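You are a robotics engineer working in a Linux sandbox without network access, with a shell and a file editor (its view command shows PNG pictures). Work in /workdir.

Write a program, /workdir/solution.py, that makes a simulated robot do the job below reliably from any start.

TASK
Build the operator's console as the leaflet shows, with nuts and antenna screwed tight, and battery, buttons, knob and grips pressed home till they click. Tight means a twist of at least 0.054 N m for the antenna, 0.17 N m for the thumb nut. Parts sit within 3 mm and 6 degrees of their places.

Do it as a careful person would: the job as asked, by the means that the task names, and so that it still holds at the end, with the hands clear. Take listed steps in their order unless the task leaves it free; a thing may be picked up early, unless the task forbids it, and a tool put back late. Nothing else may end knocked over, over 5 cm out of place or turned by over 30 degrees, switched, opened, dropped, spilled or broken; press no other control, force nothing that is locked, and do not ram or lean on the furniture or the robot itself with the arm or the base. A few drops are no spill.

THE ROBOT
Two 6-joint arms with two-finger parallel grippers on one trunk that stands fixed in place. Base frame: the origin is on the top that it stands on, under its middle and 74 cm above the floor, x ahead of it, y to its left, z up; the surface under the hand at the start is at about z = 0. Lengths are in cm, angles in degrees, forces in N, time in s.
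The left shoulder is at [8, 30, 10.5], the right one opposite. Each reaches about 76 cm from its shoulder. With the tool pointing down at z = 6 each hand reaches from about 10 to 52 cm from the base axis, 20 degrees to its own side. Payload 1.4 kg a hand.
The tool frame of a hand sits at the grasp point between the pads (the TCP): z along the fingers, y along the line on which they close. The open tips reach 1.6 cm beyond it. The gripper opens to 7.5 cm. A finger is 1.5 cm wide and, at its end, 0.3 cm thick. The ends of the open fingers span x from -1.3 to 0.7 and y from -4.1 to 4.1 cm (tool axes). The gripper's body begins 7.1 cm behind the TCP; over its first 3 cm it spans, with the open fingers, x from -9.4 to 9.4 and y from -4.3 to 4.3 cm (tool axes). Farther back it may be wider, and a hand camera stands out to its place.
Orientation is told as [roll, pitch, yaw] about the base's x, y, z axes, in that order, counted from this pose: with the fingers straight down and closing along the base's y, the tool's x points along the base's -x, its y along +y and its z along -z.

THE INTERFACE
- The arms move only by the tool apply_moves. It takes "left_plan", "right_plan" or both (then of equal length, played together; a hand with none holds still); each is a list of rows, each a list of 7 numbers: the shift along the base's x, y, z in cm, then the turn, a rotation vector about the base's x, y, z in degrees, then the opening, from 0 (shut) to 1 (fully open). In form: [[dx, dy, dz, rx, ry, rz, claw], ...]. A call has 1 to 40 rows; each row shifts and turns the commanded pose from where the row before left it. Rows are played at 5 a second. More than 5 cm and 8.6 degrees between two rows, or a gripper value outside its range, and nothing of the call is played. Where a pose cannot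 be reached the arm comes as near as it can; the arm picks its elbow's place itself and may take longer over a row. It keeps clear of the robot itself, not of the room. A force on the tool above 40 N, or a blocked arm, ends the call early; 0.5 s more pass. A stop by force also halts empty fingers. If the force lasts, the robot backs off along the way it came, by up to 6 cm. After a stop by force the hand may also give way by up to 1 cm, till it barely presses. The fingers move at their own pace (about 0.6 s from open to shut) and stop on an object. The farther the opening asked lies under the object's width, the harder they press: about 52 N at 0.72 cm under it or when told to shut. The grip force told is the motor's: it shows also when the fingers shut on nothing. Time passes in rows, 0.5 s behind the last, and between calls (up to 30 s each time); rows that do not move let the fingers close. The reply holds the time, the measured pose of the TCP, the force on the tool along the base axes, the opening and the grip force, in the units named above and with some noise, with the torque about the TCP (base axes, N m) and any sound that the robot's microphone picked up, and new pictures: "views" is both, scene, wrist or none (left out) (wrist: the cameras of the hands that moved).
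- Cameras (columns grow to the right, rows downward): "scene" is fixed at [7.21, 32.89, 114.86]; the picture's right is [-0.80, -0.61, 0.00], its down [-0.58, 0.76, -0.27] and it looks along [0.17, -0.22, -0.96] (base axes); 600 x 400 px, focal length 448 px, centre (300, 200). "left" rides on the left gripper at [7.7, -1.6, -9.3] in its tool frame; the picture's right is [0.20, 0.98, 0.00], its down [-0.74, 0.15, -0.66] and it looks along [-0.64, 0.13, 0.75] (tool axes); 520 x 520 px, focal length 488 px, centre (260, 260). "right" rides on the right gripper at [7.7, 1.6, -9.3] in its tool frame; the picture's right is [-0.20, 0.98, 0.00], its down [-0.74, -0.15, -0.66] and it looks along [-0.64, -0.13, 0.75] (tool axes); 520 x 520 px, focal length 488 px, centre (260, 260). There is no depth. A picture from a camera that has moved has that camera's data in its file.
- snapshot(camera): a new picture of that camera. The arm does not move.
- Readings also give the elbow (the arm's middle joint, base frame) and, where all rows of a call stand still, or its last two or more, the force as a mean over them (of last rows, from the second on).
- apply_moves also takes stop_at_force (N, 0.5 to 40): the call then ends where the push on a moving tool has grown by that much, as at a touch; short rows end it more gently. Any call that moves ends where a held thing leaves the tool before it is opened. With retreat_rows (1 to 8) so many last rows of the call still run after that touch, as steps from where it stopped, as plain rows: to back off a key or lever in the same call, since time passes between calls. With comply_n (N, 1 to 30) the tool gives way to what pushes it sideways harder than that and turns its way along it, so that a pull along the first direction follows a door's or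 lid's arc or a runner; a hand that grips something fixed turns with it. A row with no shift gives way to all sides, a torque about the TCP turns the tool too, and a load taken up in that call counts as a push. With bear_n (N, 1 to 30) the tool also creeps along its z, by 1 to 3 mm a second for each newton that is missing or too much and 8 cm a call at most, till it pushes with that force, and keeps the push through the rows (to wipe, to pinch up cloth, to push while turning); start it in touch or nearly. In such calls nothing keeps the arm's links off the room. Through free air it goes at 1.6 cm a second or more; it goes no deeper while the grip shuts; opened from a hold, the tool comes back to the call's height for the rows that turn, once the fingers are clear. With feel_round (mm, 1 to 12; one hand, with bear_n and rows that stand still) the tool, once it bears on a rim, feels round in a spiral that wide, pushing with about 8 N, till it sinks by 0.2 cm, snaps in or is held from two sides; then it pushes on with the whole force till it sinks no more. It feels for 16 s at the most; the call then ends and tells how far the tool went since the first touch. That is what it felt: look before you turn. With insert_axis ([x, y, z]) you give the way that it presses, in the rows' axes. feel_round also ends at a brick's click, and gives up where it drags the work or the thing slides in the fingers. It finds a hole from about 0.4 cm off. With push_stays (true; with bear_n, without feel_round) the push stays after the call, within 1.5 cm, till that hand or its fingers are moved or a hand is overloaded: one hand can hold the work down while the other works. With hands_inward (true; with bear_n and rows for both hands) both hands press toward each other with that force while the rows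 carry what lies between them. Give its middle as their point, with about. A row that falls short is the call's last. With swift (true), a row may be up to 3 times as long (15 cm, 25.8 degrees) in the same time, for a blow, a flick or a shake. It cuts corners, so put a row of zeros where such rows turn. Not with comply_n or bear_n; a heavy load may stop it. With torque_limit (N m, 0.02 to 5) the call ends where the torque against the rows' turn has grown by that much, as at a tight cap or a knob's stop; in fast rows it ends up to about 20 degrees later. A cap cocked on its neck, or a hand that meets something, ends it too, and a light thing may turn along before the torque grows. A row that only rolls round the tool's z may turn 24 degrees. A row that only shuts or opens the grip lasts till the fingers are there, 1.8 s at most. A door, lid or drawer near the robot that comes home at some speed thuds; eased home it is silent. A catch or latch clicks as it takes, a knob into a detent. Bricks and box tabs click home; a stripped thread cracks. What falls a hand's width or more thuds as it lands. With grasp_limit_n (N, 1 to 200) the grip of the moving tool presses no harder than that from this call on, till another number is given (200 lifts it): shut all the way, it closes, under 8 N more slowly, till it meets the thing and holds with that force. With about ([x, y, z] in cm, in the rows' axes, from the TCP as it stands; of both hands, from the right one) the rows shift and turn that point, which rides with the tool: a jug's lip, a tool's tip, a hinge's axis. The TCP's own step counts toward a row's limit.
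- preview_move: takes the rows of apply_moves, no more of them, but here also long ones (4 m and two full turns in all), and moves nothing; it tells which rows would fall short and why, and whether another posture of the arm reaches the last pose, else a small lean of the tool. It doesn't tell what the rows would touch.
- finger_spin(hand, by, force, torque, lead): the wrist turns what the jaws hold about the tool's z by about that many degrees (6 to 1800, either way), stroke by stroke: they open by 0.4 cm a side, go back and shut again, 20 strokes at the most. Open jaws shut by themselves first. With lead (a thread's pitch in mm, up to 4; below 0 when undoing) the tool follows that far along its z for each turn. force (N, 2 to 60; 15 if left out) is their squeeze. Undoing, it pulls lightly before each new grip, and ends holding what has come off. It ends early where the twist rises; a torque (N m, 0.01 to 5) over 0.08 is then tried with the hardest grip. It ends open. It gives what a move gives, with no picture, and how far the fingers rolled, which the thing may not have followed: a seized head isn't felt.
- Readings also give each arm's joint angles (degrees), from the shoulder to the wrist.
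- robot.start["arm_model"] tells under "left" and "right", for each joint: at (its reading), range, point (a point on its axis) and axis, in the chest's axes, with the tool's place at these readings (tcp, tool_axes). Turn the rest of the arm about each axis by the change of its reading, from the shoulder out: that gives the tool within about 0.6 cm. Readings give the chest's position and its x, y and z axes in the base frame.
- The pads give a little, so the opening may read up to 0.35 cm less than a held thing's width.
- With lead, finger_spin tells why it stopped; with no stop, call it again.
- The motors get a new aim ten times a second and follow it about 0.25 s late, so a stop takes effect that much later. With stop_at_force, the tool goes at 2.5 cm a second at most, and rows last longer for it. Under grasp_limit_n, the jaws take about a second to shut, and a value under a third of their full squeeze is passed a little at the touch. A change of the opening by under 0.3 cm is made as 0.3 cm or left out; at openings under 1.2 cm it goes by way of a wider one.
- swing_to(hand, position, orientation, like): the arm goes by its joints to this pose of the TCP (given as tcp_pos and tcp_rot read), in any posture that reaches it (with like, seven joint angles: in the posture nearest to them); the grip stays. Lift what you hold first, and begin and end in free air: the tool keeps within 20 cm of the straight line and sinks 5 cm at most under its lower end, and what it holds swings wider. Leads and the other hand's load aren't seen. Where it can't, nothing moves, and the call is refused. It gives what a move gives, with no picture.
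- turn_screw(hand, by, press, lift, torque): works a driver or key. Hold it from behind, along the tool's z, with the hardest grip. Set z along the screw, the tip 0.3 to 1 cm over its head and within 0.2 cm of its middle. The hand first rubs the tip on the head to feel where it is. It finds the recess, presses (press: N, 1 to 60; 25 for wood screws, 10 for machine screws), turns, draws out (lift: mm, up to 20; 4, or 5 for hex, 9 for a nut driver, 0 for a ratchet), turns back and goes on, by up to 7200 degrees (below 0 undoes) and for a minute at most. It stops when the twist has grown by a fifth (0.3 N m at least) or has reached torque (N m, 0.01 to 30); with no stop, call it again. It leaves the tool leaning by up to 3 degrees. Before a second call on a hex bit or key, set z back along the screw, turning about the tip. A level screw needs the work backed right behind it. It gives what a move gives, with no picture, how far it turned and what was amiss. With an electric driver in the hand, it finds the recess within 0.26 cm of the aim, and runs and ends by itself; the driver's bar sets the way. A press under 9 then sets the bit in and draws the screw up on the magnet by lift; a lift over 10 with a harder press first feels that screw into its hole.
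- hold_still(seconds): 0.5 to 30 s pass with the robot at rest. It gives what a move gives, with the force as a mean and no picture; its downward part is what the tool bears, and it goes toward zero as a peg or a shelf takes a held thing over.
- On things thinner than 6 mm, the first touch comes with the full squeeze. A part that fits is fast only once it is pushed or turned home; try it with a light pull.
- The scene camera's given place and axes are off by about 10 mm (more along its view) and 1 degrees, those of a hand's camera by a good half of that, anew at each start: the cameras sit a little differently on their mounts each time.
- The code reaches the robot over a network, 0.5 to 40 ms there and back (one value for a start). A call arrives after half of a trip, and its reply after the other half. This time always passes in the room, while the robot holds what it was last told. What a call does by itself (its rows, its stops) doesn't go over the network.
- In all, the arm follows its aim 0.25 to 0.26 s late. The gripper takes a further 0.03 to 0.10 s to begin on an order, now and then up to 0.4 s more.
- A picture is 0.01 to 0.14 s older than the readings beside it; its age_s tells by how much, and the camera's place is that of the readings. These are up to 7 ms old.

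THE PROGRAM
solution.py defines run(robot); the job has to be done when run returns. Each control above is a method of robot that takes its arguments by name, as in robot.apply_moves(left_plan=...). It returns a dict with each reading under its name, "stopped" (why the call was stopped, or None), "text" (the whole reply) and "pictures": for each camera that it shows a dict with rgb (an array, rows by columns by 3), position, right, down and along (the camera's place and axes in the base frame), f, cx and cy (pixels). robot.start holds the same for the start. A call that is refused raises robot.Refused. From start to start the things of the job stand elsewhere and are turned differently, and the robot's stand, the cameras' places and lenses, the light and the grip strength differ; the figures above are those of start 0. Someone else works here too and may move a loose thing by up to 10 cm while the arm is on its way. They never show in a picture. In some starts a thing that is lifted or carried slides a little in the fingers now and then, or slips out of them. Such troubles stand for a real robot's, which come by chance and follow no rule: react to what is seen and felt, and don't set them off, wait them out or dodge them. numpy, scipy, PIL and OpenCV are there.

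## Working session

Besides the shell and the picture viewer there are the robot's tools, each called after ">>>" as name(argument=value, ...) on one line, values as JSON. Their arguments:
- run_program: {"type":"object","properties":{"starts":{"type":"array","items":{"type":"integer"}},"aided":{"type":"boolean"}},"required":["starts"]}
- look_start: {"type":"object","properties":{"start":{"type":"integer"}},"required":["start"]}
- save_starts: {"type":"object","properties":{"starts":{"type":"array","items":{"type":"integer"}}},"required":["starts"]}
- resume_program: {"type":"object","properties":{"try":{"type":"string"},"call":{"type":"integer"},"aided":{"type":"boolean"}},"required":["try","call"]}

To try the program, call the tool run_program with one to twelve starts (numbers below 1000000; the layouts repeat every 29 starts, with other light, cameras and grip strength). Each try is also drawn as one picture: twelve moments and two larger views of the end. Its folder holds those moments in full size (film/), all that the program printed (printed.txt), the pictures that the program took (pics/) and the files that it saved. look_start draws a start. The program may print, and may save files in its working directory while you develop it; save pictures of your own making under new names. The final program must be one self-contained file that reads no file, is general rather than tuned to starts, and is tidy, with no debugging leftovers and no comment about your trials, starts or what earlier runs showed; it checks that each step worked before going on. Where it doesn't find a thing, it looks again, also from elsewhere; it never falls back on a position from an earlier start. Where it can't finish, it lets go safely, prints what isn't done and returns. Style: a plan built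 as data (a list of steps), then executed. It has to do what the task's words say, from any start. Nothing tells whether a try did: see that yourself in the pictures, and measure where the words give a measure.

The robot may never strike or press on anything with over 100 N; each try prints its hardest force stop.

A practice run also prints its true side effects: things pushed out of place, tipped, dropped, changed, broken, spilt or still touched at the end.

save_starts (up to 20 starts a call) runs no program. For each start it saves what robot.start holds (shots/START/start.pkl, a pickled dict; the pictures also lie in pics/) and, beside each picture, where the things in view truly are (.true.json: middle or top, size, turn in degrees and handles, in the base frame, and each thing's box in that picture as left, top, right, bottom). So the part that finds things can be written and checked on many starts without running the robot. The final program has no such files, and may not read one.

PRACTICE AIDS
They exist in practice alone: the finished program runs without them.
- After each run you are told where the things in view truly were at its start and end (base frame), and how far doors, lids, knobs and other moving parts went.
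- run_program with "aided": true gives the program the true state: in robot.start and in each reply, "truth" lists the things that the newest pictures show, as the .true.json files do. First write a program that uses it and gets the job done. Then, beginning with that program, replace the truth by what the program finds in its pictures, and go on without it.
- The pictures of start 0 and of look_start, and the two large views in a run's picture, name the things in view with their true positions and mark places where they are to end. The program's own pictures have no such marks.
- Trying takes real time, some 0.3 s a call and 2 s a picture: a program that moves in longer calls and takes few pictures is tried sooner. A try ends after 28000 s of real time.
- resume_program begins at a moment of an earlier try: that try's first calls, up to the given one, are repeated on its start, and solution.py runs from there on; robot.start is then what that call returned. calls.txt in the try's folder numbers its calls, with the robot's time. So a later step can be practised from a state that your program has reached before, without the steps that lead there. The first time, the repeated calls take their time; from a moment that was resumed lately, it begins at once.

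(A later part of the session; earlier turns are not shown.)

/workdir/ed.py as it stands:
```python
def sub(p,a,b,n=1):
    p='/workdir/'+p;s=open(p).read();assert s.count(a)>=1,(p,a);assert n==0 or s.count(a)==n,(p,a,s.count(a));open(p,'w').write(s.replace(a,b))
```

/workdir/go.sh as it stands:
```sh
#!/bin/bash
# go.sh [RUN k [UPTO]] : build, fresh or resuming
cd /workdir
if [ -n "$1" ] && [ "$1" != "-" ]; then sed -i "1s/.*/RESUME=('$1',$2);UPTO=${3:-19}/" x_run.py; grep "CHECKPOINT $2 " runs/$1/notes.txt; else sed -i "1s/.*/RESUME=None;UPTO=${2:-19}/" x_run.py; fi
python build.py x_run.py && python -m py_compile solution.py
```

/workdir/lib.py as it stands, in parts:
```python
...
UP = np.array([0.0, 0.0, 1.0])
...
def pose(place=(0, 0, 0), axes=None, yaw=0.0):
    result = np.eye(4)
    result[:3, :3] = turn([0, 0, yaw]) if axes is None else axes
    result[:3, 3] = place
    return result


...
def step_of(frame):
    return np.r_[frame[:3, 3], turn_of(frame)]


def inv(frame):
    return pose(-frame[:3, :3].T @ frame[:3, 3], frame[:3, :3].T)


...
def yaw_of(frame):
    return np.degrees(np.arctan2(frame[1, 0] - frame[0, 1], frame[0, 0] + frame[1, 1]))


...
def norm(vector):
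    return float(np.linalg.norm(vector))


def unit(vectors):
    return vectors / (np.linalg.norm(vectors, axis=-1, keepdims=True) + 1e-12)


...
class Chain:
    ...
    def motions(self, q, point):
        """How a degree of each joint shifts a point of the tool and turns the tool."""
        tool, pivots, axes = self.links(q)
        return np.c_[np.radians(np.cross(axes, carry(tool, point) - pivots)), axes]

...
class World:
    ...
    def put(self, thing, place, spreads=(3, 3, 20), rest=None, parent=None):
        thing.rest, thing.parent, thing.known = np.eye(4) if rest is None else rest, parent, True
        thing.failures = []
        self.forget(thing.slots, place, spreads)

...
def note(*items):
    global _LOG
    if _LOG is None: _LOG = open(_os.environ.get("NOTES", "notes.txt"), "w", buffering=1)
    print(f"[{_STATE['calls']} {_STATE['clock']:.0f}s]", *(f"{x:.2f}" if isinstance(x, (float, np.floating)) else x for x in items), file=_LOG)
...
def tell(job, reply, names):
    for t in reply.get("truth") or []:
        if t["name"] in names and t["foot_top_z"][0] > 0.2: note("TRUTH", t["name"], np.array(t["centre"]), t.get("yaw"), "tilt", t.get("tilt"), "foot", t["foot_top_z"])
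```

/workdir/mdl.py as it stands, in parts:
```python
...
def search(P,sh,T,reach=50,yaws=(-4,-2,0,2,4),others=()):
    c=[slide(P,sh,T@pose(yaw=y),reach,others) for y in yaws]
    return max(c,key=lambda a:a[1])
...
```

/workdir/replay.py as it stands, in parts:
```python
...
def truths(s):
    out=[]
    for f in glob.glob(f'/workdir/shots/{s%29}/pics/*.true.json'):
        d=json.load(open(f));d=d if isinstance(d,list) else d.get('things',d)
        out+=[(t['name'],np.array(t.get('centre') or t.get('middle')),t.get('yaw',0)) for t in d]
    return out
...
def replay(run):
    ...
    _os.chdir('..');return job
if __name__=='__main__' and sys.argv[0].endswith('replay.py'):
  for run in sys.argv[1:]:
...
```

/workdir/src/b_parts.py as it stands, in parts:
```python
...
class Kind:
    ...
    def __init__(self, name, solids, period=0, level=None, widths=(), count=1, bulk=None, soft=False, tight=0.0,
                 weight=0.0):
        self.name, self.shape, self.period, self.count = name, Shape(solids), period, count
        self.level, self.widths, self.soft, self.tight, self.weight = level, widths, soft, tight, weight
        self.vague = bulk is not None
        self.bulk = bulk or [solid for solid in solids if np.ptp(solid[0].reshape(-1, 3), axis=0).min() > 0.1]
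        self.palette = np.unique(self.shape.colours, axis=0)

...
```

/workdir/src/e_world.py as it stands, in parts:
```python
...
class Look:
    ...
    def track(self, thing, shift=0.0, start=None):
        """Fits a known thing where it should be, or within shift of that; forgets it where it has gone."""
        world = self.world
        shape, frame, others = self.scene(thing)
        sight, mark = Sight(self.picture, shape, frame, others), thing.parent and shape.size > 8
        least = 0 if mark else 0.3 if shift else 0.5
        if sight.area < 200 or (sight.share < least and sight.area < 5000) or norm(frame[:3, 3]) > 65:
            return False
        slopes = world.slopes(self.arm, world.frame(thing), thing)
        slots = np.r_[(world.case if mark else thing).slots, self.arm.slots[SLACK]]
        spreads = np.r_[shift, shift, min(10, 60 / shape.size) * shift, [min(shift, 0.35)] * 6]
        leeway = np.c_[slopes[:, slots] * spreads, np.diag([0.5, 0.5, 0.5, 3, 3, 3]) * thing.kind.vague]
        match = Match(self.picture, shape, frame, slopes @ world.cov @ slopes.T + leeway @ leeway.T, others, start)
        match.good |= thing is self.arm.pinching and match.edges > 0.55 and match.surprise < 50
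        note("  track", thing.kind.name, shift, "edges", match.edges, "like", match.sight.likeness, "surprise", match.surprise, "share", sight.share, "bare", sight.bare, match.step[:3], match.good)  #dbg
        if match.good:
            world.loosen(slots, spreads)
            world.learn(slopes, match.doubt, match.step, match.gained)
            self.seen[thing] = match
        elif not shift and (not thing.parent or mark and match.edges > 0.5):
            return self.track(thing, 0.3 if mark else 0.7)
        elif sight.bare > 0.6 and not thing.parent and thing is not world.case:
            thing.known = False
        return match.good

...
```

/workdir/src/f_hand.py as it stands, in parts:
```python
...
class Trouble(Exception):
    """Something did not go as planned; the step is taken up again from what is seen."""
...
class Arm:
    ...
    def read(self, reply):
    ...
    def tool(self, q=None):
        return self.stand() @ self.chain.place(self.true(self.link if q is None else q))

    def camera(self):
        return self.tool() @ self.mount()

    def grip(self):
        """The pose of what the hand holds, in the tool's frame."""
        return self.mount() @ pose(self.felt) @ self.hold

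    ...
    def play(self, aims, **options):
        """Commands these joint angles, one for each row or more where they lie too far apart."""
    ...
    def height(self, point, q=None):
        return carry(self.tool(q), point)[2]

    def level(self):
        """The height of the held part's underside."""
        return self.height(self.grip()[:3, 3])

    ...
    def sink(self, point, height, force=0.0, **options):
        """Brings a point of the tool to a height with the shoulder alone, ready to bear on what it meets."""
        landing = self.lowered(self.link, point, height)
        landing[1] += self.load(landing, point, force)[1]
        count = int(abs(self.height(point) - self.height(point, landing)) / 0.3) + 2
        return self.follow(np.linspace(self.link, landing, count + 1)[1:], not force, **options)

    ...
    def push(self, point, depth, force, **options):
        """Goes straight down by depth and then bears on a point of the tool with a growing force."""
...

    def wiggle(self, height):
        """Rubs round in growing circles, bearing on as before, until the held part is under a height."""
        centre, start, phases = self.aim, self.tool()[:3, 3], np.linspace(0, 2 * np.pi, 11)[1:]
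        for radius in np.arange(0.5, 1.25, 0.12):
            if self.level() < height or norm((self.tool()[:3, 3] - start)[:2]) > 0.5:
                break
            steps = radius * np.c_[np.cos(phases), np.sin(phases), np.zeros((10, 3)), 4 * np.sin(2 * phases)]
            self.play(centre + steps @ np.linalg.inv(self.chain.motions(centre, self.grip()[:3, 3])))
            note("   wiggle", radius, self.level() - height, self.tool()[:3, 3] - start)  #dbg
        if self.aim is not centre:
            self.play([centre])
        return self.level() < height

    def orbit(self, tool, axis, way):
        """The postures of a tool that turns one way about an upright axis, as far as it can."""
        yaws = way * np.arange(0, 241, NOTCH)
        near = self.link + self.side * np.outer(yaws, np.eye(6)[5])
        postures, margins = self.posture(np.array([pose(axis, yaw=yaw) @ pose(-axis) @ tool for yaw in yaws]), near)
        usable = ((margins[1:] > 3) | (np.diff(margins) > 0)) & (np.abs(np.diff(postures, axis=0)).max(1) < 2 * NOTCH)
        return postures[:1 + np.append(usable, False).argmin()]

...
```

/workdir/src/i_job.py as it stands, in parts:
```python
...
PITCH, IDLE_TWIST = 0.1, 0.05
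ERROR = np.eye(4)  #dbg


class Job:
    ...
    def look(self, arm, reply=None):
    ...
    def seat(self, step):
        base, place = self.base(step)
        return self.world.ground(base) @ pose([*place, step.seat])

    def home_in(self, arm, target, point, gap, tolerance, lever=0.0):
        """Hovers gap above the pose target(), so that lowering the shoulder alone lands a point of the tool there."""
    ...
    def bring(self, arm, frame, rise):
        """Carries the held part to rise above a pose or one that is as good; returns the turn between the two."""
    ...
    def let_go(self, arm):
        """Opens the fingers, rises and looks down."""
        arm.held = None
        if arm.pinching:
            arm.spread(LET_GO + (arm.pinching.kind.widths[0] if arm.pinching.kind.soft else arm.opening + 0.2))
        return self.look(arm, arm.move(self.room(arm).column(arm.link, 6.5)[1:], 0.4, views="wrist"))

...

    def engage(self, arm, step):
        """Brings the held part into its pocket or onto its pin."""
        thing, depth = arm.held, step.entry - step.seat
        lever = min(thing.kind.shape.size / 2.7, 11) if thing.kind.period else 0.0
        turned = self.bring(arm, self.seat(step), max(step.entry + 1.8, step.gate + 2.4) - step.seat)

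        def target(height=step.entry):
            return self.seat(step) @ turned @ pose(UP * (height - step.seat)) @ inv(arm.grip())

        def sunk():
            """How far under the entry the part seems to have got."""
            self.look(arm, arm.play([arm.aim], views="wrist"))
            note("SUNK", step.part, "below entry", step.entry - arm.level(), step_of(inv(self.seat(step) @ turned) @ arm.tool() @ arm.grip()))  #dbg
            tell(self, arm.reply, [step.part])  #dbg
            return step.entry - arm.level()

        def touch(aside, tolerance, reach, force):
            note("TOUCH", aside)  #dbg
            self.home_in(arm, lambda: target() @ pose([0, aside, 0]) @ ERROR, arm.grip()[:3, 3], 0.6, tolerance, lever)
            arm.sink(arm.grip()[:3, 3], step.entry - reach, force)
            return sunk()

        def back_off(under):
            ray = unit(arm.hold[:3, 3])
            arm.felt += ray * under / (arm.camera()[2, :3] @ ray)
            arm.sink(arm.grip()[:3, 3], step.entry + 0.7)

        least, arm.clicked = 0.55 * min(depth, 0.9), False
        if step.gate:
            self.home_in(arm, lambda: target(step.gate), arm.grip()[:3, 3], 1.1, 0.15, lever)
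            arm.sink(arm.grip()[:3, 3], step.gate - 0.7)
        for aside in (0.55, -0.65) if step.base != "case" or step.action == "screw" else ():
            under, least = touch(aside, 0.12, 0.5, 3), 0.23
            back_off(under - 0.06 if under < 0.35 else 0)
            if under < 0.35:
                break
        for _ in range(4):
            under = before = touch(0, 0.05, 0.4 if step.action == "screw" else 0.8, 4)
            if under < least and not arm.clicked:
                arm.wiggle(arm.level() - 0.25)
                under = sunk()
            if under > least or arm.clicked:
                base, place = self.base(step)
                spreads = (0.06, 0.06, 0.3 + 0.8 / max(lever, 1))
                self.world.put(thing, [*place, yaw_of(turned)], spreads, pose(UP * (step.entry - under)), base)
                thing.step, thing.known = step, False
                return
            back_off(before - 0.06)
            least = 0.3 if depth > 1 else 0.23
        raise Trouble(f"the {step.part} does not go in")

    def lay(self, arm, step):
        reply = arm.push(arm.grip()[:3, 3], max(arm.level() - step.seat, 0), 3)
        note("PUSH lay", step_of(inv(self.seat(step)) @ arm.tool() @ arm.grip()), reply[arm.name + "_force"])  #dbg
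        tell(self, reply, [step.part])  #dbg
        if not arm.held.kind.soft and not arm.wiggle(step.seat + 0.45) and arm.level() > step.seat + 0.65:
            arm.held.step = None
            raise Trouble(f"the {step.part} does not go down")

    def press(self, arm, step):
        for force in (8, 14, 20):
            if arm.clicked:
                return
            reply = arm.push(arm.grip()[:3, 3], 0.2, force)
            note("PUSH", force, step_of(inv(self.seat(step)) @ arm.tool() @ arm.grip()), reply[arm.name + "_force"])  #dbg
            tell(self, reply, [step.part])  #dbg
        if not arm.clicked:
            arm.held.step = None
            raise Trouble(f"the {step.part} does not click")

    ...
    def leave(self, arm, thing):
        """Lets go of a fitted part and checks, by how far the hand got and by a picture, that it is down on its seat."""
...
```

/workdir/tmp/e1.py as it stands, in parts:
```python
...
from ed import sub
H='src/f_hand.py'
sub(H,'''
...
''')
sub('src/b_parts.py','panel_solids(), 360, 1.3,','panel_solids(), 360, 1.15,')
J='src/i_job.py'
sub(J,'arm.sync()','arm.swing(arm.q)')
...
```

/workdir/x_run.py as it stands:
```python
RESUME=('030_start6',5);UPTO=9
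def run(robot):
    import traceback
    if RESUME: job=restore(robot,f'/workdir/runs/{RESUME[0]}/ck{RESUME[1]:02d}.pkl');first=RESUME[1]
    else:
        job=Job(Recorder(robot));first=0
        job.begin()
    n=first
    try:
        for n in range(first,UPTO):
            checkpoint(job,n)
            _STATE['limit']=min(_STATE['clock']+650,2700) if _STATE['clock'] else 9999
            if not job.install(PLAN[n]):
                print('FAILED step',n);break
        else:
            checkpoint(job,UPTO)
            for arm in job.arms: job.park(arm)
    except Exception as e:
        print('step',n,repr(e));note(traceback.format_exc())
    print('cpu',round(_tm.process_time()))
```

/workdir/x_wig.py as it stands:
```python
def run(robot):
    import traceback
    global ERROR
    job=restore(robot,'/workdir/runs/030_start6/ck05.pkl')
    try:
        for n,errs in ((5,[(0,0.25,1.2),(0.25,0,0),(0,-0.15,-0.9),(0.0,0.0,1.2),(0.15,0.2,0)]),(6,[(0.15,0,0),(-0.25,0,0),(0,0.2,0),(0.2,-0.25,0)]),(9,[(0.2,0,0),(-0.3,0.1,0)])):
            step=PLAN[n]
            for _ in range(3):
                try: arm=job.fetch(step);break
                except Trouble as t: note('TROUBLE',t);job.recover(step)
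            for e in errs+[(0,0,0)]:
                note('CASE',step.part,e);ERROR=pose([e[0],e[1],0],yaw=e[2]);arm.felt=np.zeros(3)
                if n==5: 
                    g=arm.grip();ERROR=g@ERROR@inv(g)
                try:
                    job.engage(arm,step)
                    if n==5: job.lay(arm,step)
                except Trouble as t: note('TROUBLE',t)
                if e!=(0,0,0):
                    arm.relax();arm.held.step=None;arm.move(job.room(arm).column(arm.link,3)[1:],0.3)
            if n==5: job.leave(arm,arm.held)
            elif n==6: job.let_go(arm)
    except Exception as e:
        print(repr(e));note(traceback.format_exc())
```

```bash
cd /workdir; python - <<'E'
from ed import sub
import re
s=open('src/f_hand.py').read()
a=s.index('    def wiggle(');b=s.index('    def orbit(')
s=s[:a]+'''    def wiggle(self, lever):
        """Rubs the held part round in growing circles, bearing on as before; tells whether it has dropped in.

        A long part swings about its two ends in turn, which lie at the length of lever from its middle.
        """
        centre, start, phases = self.aim, self.tool() @ self.grip(), np.linspace(0, 2 * np.pi, 15)[1:]
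        turns = np.linalg.inv(self.chain.motions(centre, self.grip()[:3, 3]))
        for count in range(11):
            x, y = (0.45 + 0.08 * count) * np.array([np.sin(phases), np.cos(phases)])
            yaws = (-1) ** count * np.degrees(y / lever) if lever > 4 else 0 * y
            self.play(centre + np.c_[np.c_[x, y] @ start[:2, :2].T, np.zeros((len(y), 3)), yaws] @ turns)
            shift = (self.tool() @ self.grip() - start)[:3, 3]
            note("   wiggle", count, shift)  #dbg
            if shift[2] < -0.25 or norm(shift[:2]) > 0.5:
                break
        self.play([centre])
        return shift[2] < -0.25

'''+s[b:]
open('src/f_hand.py','w').write(s)
sub('src/i_job.py','''            under = before = touch(0, 0.05, 0.4 if step.action == "screw" else 0.8, 4)
            if under < least and not arm.clicked:
                arm.wiggle(arm.level() - 0.25)
                under = sunk()
            if under > least or arm.clicked:''','''            under = touch(0, 0.05, 0.4 if step.action == "screw" else 0.8, 4)
            if under > least or arm.clicked or arm.wiggle(lever):
                under = under if under > least else sunk()''')
sub('src/i_job.py','back_off(before - 0.06)','back_off(under - 0.06)')
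sub('src/i_job.py','''        lever = min(thing.kind.shape.size / 2.7, 11) if thing.kind.period else 0.0
''','''        lever = thing.kind.lever
''')
sub('src/b_parts.py','''        self.vague = bulk''','''        self.lever = min(self.shape.size / 2.7, 11) if period else 0.0
        self.vague = bulk''')
s=open('src/i_job.py').read()
a=s.index('    def lay(');b=s.index('    def press(')
s=s[:a]+'''    def lay(self, arm, step):
        point, kind = arm.grip()[:3, 3], arm.held.kind
        for _ in range(3):
            reply = arm.push(point, max(arm.level() - step.seat, 0), 3)
            note("PUSH lay", step_of(inv(self.seat(step)) @ arm.tool() @ arm.grip()), reply[arm.name + "_force"])  #dbg
            tell(self, reply, [step.part])  #dbg
            if kind.soft or arm.level() < step.seat + 0.45:
                return
            arm.push(point, 0.2, 3)
            if not arm.wiggle(kind.lever):
                break
        arm.held.step = None
        raise Trouble(f"the {step.part} does not go down")

'''+s[b:]
s=s.replace('''            reply = arm.push(point, max(arm.level() - step.seat, 0), 3)
''','''            arm.push(point, max(arm.level() - step.seat, 0), 3)
            reply = arm.reply  #dbg
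''').replace('''            reply = arm.push(arm.grip()[:3, 3], 0.2, force)
''','''            arm.push(arm.grip()[:3, 3], 0.2, force)
            reply = arm.reply  #dbg
''')
open('src/i_job.py','w').write(s)
sub('src/e_world.py','[min(shift, 0.35)] * 6','[min(shift, 0.5)] * 6')
s=open('x_wig.py').read()
s=s.replace("(6,[(0.15,0,0),(-0.25,0,0),(0,0.2,0),(0.2,-0.25,0)]),(9,[(0.2,0,0),(-0.3,0.1,0)])","(9,[(0.25,0,0),(-0.3,0.1,0),(0,-0.3,0)]),(6,[])").replace("elif n==6: job.let_go(arm)","elif n==9: job.press(arm,step);job.leave(arm,arm.held)").replace("errs+[(0,0,0)]","errs+[(0,0,0) if n!=6 else (0.2,-0.2,0)]").replace("if e!=(0,0,0):","if e in errs:")
open('x_wig.py','w').write(s)
E
python build.py x_wig.py
```

```text
(no output)
```

>>> resume_program(try="030_start6", call=184, aided=true)

```text
start 6: the program ran to its end; ended at 962 s after 447 calls; force stops 0; side effects: console key green is still touched; picture: runs/034_start6/film.png
truly, at the start (base frame, cm): circuit board middle [47.1, -13.8, 2.1], turned -104.0 degrees; face panel middle [56.7, 44.3, 1.0], turned -163.0 degrees; radio module middle [51.9, 3.7, 2.3], turned -137.0 degrees; joystick module middle [47.9, 17.3, 3.6], turned -58.0 degrees; dust boot middle [31.5, 36.9, 1.0], turned -4.0 degrees; dust boot middle [19.1, -30.6, 1.0], turned 77.0 degrees; battery middle [16.4, 14.2, 1.2], turned 45.0 degrees; antenna middle [48.8, -31.5, 3.1], turned -105.0 degrees; thumb nut middle [16.2, 32.2, 0.8], turned -100.0 degrees; ball grip middle [31.7, -28.3, 1.4], turned -15.0 degrees; thumb nut middle [22.3, -13.8, 0.8], turned -132.0 degrees; green button middle [51.8, -4.0, 0.7], turned -64.0 degrees; yellow button middle [50.7, 30.7, 0.7], turned -119.0 degrees; blue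 button middle [14.8, -7.7, 0.7], turned -152.0 degrees; white button middle [35.0, 30.4, 0.7], turned -11.0 degrees; dial knob middle [22.9, 39.8, 0.9], turned 110.0 degrees
truly, at the end (base frame, cm): circuit board middle [31.6, 7.9, 3.7], turned -91.0 degrees; face panel middle [31.7, 7.9, 5.9], turned -91.0 degrees; joystick module middle [27.6, 15.9, 4.3], turned -90.0 degrees; dust boot middle [31.5, 36.9, 1.0], turned -4.0 degrees; joystick module middle [27.5, 0.0, 4.3], turned -90.0 degrees; dust boot middle [19.1, -30.6, 1.0], turned 77.0 degrees; antenna middle [48.8, -31.5, 3.1], turned -105.0 degrees; ball grip middle [23.5, 44.8, 1.4], turned -39.0 degrees; thumb nut middle [16.2, 32.2, 0.8], turned -100.0 degrees; ball grip middle [31.7, -28.3, 1.4], turned -15.0 degrees; green button middle [27.4, 11.8, 6.0], turned -26.0 degrees; yellow button middle [50.7, 30.7, 0.7], turned -119.0 degrees; blue button middle [14.8, -7.7, 0.7], turned -152.0 degrees; white button middle [35.0, 30.4, 0.7], turned -11.0 degrees; dial knob middle [22.9, 39.8, 0.9], turned 110.0 degrees; stop button middle [27.2, -10.5, 1.2], turned 177.0 degrees
Trouble('the green button does not click')
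```

```bash
cd /workdir; cat > wg.py <<'E'
import sys,re
out=[];w=None
for l in open(f'/workdir/runs/{sys.argv[1]}/notes.txt'):
    if 'wiggle' in l: w=l;continue
    if re.search('CASE|SUNK|PUSH|TROUBLE|DRIFT|Error',l):
        if w: print(w.rstrip());w=None
        print(l.rstrip().replace('below entry','')[:110])
E
python wg.py 034_start6
```

```text
[215 342s] CASE face panel (0, 0.25, 1.2)
[229 366s] SUNK face panel  0.61 [ 0.02  0.18  0.79 -0.72 -2.74  0.86]
[231 369s] PUSH lay [ 0.1   0.22  0.67 -0.61 -2.98  0.85] [-0.8, -1.9, 12.3]
[239 393s]    wiggle 6 [-0.1   0.11 -0.71]
[241 395s] PUSH lay [ 0.08  0.11 -0.01 -1.64 -2.52  0.66] [-1.3, -1.1, 5.3]
[243 398s] CASE face panel (0.25, 0, 0)
[252 410s] SUNK face panel  1.02 [ 0.02 -0.01  0.38 -1.04  0.9   0.06]
[253 411s] PUSH lay [ 0.09  0.06  0.07 -0.89  0.73  0.06] [-1.1, -0.2, 6.7]
[255 414s] CASE face panel (0, -0.15, -0.9)
[263 425s] SUNK face panel  0.58 [ 0.04 -0.13  0.82 -1.06 -2.69 -0.89]
[265 428s] PUSH lay [ 0.12 -0.05  0.7  -0.7  -3.05 -0.9 ] [-1.3, -1.7, 13.0]
[269 439s]    wiggle 2 [ 0.13  0.08 -0.74]
[271 440s] PUSH lay [ 0.07  0.12 -0.05 -0.56 -2.58 -0.28] [-1.8, 2.0, 5.0]
[273 443s] CASE face panel (0.0, 0.0, 1.2)
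[285 458s] SUNK face panel  0.06 [ 0.04 -0.06  1.34 -0.16  0.22  1.2 ]
[290 475s]    wiggle 4 [ 0.33  0.18 -0.5 ]
[292 477s] SUNK face panel  0.58 [-0.08  0.2   0.82 -1.2  -2.71  0.82]
[294 480s] PUSH lay [-0.07  0.21  0.69 -1.11 -2.79  0.81] [-0.5, 0.3, 11.5]
[302 504s]    wiggle 6 [-0.08  0.15 -0.66]
[304 506s] PUSH lay [-0.09  0.09  0.07 -1.98 -2.22  0.2 ] [-0.3, -0.2, 6.0]
[306 509s] CASE face panel (0.15, 0.2, 0)
[319 526s] SUNK face panel  0.07 [-0.01  0.16  1.33 -0.31  0.27 -0.08]
[321 533s]    wiggle 1 [ 0.04  0.19 -0.46]
[323 535s] SUNK face panel  0.54 [ 0.02  0.19  0.86 -1.48 -2.6   0.03]
[325 537s] PUSH lay [ 0.09  0.25  0.71 -1.3  -2.8   0.1 ] [-1.3, -1.3, 12.2]
[331 555s]    wiggle 4 [-0.16  0.03 -0.61]
[333 556s] PUSH lay [ 0.04  0.05  0.11 -2.2  -2.35  0.2 ] [-1.5, -0.1, 7.0]
[335 559s] CASE face panel (0, 0, 0)
[344 571s] SUNK face panel  1.11 [-0.05 -0.04  0.29 -0.8   1.08 -0.04]
[345 573s] PUSH lay [ 0.09 -0.    0.05 -0.71  0.65 -0.03] [-0.8, 0.6, 6.4]
[363 604s] CASE green button (0.25, 0, 0)
[370 615s] SUNK green button  0.79 [-0.06  0.04 -0.09 -1.96 -0.08 -0.32]
[378 626s] SUNK green button  0.16 [-0.39 -0.59  0.54 -0.35  0.42 -0.18]
[399 652s] SUNK green button  0.12 [-0.23 -0.1   0.58  0.86 -0.38 -0.21]
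[400 656s]    wiggle 0 [ 0.    0.02 -0.68]
[402 658s] SUNK green button  0.81 [-0.01 -0.04 -0.11 -0.69 -0.55 -0.58]
[404 661s] CASE green button (-0.3, 0.1, 0)
[446 716s] SUNK green button  0.90 [ 0.21  0.05 -0.2  -0.55 -1.45  0.89]
[487 771s] SUNK green button  0.70 [ 0.15 -0.11  0.   -0.74 -1.4   1.26]
[497 784s] TROUBLE the part has moved in the fingers
[499 787s] CASE green button (0, -0.3, 0)
[507 797s] TROUBLE the part has moved in the fingers
[509 801s] CASE green button (0, 0, 0)
[548 852s] SUNK green button  0.46 [ 0.17  0.73  0.24 -0.01 -0.05 -0.32]
[587 903s] SUNK green button  0.37 [-0.1  -0.18  0.33  0.63 -0.64  0.38]
[628 957s] SUNK green button  0.85 [-0.02  0.13 -0.15  1.28 -0.69  0.45]
[629 959s] PUSH 8 [-0.    0.12 -0.31  1.48 -0.55 40.43] [0.5, 1.7, 13.9]
[630 960s] PUSH 14 [ 0.09  0.11 -0.45  1.39 -0.79 40.5 ] [-0.2, 0.4, 17.5]
[631 962s] PUSH 20 [ 0.31  0.03 -0.76  1.08 -1.27 40.74] [0.1, 1.1, 24.4]
```

```bash
cd /workdir; python - <<'E'
s=open('src/i_job.py').read()
a=s.index('    def engage(');b=s.index('    def lay(')
s=s[:a]+'''    def engage(self, arm, step):
        """Brings the held part into its pocket or onto its pin. A first touch beside a pin's middle tells its height."""
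        thing, lever = arm.held, arm.held.kind.lever
        turned = self.bring(arm, self.seat(step), max(step.entry + 1.8, step.gate + 2.4) - step.seat)

        def approach(height, aside, gap, tolerance):
            def target():
                return self.seat(step) @ turned @ pose(UP * (height - step.seat)) @ inv(arm.grip()) @ pose([0, aside, 0])
            self.home_in(arm, target, arm.grip()[:3, 3], gap, tolerance, lever)

        def sunk():
            """How far under the entry the part seems to have got."""
            self.look(arm, arm.play([arm.aim], views="wrist"))
            note("SUNK", step.part, aside, "below entry", step.entry - arm.level(), step_of(inv(self.seat(step) @ turned) @ arm.tool() @ arm.grip()))  #dbg
            tell(self, arm.reply, [step.part])  #dbg
            return step.entry - arm.level()

        if step.gate:
            approach(step.gate, 0, 1.1, 0.15)
            arm.sink(arm.grip()[:3, 3], step.gate - 0.7)
        asides = [0.55, -0.65] if step.base != "case" or step.action == "screw" else []
        least, arm.clicked = 0.45, False
        for _ in range(6):
            aside = asides.pop(0) if asides else 0
            approach(step.entry, aside, 0.6, 0.12 if aside else 0.05)
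            reach, force = (0.5, 3) if aside else (0.4 if step.action == "screw" else 0.8, 4)
            arm.sink(arm.grip()[:3, 3], step.entry - reach, force)
            under = sunk()
            if arm.clicked or not aside and (under > least or arm.wiggle(lever)):
                base, place = self.base(step)
                rest = pose(UP * (step.entry - (under if under > least else sunk())))
                self.world.put(thing, [*place, yaw_of(turned)], (0.06, 0.06, 0.3 + 0.8 / max(lever, 1)), rest, base)
                thing.step, thing.known = step, False
                return
            if under < 0.35 or not aside:
                ray, asides = unit(arm.hold[:3, 3]), []
                arm.felt += ray * (under - 0.06) / (arm.camera()[2, :3] @ ray)
            least = 0.23
            arm.sink(arm.grip()[:3, 3], step.entry + 0.7)
        raise Trouble(f"the {step.part} does not go in")

'''+s[b:]
s=s.replace("ERROR = np.eye(4)  #dbg\n","")
open('src/i_job.py','w').write(s)
E
./go.sh - 19; cat t27.py | head -40; cd scratch; time NOTES=/dev/null timeout 550 python ../t27.py 1 3 6 9 16 17 22 23 25 26 2>&1 | cut -c1-250 | tail -40
```

```text
exec(open('/workdir/replay.py').read())
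cases=pickle.load(open('/workdir/tmp/cases.pkl','rb'))
Room.permits=lambda s,t,o:True
for s in map(int,sys.argv[1:]):
    r=R();r.start=pickle.load(open(f'/workdir/shots/{s}/start.pkl','rb'));job=Job(r);w=job.world
    c=cases[s];w.put(w.case,c);job.wall=c[1]+58;w.put(w.things[1],(c[0]+24.5,c[1],-90))
    for n,p,y in truths(s):
        ts=[t for t in w.things if t.kind.name==n]
        if any(t.known and norm(w.state[t.slots[:2]]-p[:2])<1 for t in ts): continue
        t=next((t for t in ts if not t.known),None)
        if t: w.put(t,(*p[:2],y))
    out=[];t0=_tm.process_time();rng=np.random.default_rng(s)
    for st in PLAN:
        seat=w.frame(w.case)@pose([*st.place,st.seat]);txt=''
        if not w.loose(st.part):
            t=next(t for t in w.things if t.kind.name==st.part and not t.known);w.put(t,(20,[-12,12][s%2],0));txt='?'
        for k in range(3):
            P=min((Planner([job.room(a,t) for a in job.arms],t,seat,st,1.8) for t in w.loose(st.part)),key=lambda p:p.cost)
            lean=np.degrees(np.arcsin(-(P.grip.tool[:3,0])[2]))
            txt+=f'{P.grip.arm.name[0]}{lean:.0f}'+(f'({P.cost:.0f})' if P.cost>12+8*(P.relay is not None) else '')
            if P.relay is None: break
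            txt+='>';w.put(P.thing,(*P.relay[:2,3],yaw_of(P.relay)))
        w.put(P.thing,(*st.place,0),rest=pose(UP*st.seat),parent=w.case);txt=txt.replace('-0','0');out+=[st.part[:4]+':'+txt]*('(' in txt or '>' in txt or st.part[0]=='f')
    print(s,f'{c[0]:.0f},{c[1]:.0f}',*out,f'{_tm.process_time()-t0:.0f}s',flush=True)
1 29,-13 joys:r16(13) face:l16 thum:l0>r0 gree:r-16(12) dust:r-16(15) ball:l-35>r0 6s
3 33,-14 joys:l0>r0 batt:l-35>r0 face:l25(13) ball:l0>r0 6s
6 31,9 radi:l-35>l0 face:l25>l0 ball:r0>l0 9s
9 34,3 joys:l-8(15) batt:r-16>l0 circ:r0>l0 face:l0 thum:r-35>r0 7s
16 31,17 circ:r16>l0 face:l0 ante:r0>l0 yell:l25>l0 8s
17 33,-14 joys:l0>r0 face:l25(13) thum:l0>r0 dust:l-35>r-8 6s
22 29,-3 batt:r25>l0 face:l0 thum:r0(12) thum:r-35(20)>r0 9s
23 28,17 circ:r-25>l0 face:l0 thum:l0(inf) ante:r0(14) whit:?l0(inf) stop:?l0(inf) dial:?l0(inf) 12s
25 31,3 radi:r-8(12) face:l16 gree:r-35(14) 5s
26 31,8 face:l25>l0 6s
real	1m16.334s
user	1m14.528s
sys	0m1.844s
```

```bash
cd /workdir; grep PLAN runs/030_start23/notes.txt | grep -E 'thumb|dial|white|stop' | cut -c1-120; python - <<'E'
exec(open('/workdir/replay.py').read().replace("__name__=='__main__'","0"))
print([(n,p[:2]) for n,p,y in truths(23) if n in('thumb nut','dial knob')])
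E
cd scratch; time NOTES=/dev/null timeout 550 python ../t27.py 0 2 4 5 7 8 10 11 12 13 14 15 18 19 20 21 24 27 28 2>&1 | cut -c1-200 | tail -40
```

```text
[225 333s] PLAN thumb nut 8.18 left [19.54 26.66] lean [-0. -0.] None 1.80
[403 644s] PLAN thumb nut 9.02 left [47.11 10.22] lean [-0. -0.] None 1.80
[826 1312s] PLAN white button 3.25 left [13.67 53.33] lean [-0. -0.] None 1.80
[855 1351s] PLAN stop button 9.06 right [ 28.87 -22.59] lean [-0. -0.] [21. -2.] 1.80
[872 1383s] PLAN stop button 2.34 left [21.07 -1.97] lean [-0. -0.] None 1.80
[906 1432s] PLAN dial knob 12.07 left [55.6   6.34] lean [-25.  -0.] None 1.80
[953 1466s] PLAN dial knob 8.04 left [14.59 38.48] lean [-16.  -0.] None 1.80
[('thumb nut', array([19.8, 26.1])), ('thumb nut', array([47.2,  9.3])), ('thumb nut', array([19.8, 26.1])), ('thumb nut', array([47.2,  9.3])), ('thumb nut', array([19.8, 26.1])), ('thumb nut', array([47.2,  9.3]))]
0 31,8 face:l0 blue:l25(24)>l0 7s
2 31,-13 face:l16 6s
4 30,-3 radi:l25(34)>r0 face:l8 7s
5 30,18 circ:r0>l0 face:l0 ante:r-16>l0 gree:r0>l0 7s
7 32,-13 batt:r16>r0 face:l25(13) 6s
8 31,-2 face:l8 6s
10 32,8 face:l0 yell:l-16(15) 6s
11 27,4 joys:?l0(inf) radi:r8(13) face:l0 stop:?l0(inf) ball:?l0(inf) 8s
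12 40,59 joys:l8(13) joys:r0>l0 radi:l16(13) batt:l0(29)>l25(22) circ:r0>l8 face:l8 thum:l-8(25029)>l-25(25015) ante:r0>l0 5s
13 31,2 joys:l25(21) face:l0 7s
14 31,18 circ:r-8>l0 face:l25(13) ante:r0>l0 gree:r0>l0 7s
15 31,14 face:l8 thum:l0(14) gree:r0>l0 dust:r0>l-8 6s
18 29,17 face:l25(14) thum:r-8(21)>l0 ante:r0(15) gree:r0>l0 8s
19 32,-13 joys:l0>r0 face:l25(13) 6s
20 32,17 circ:r0>l0 face:l0 ante:r0>l0 blue:r0>l0 whit:?r0(20)>l0 dial:?l8(12) 8s
21 32,-3 face:l8 thum:l-16>r0 6s
24 32,9 face:l0 gree:l-25(13) 5s
27 34,16 batt:l16(16) circ:r0>l0 face:l0 6s
28 32,19 face:l-8 ante:r0>l0 6s
real	1m59.310s
user	1m56.574s
sys	0m2.748s
```

```bash
cd /workdir; ls; cat src/x_run.py 2>/dev/null || find . -name x_run.py; cat go.sh; cat build.py
```

```text
__pycache__
backup
build.py
crop.py
dev.py
ed.py
fake.py
go.sh
harness.py
jt.py
kin.py
ld.py
lib.py
lk.py
lk2.py
mdl.py
mont.py
nt.sh
old_arm.py
old_geom.py
old_vision.py
pics
pv.py
replay.py
rig.py
rp.py
runs
scratch
sheet.py
shots
solution.py
src
st.sh
start0
t1.py
t10.py
t11.py
t12.py
t13.py
t14.py
t15.py
t16.py
t17.py
t18.py
t19.py
t2.py
t20.py
t21.py
t22.py
t23.py
t24.py
t25.py
t26.py
t27.py
t28.py
t29.py
t3.py
t30.py
t31.py
t32.py
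t33.py
t34.py
t35.py
t36.py
t37.py
t38.py
t39.py
t4.py
t40.py
t41.py
t42.py
t43.py
t44.py
t45.py
t46.py
t47.py
t48.py
t49.py
t5.py
t50.py
t51.py
t52.py
t53.py
t54.py
t55.py
t56.py
t57.py
t58.py
t59.py
t6.py
t60.py
t61.py
t62.py
t7.py
t8.py
t9.py
tmp
tr.py
views.py
wg.py
x_base.py
x_guard.py
x_run.py
x_survey.py
x_wig.py
./x_run.py
#!/bin/bash
# go.sh [RUN k [UPTO]] : build, fresh or resuming
cd /workdir
if [ -n "$1" ] && [ "$1" != "-" ]; then sed -i "1s/.*/RESUME=('$1',$2);UPTO=${3:-19}/" x_run.py; grep "CHECKPOINT $2 " runs/$1/notes.txt; else sed -i "1s/.*/RESUME=None;UPTO=${2:-19}/" x_run.py; fi
python build.py x_run.py && python -m py_compile solution.py
import sys,glob,re
src="\n\n".join(open(f).read() for f in sorted(glob.glob('/workdir/src/*.py')))
if sys.argv[1:]==['final']:
    src="".join(l for l in src.splitlines(True) if not l.rstrip().endswith('#dbg'))
    open('/workdir/solution.py','w').write(src)
else:
    lib=src+"\n\n"+open('/workdir/harness.py').read()
    open('/workdir/lib.py','w').write(lib)
    if sys.argv[1:]: open('/workdir/solution.py','w').write(lib+"\n\n"+open(sys.argv[1]).read())
```

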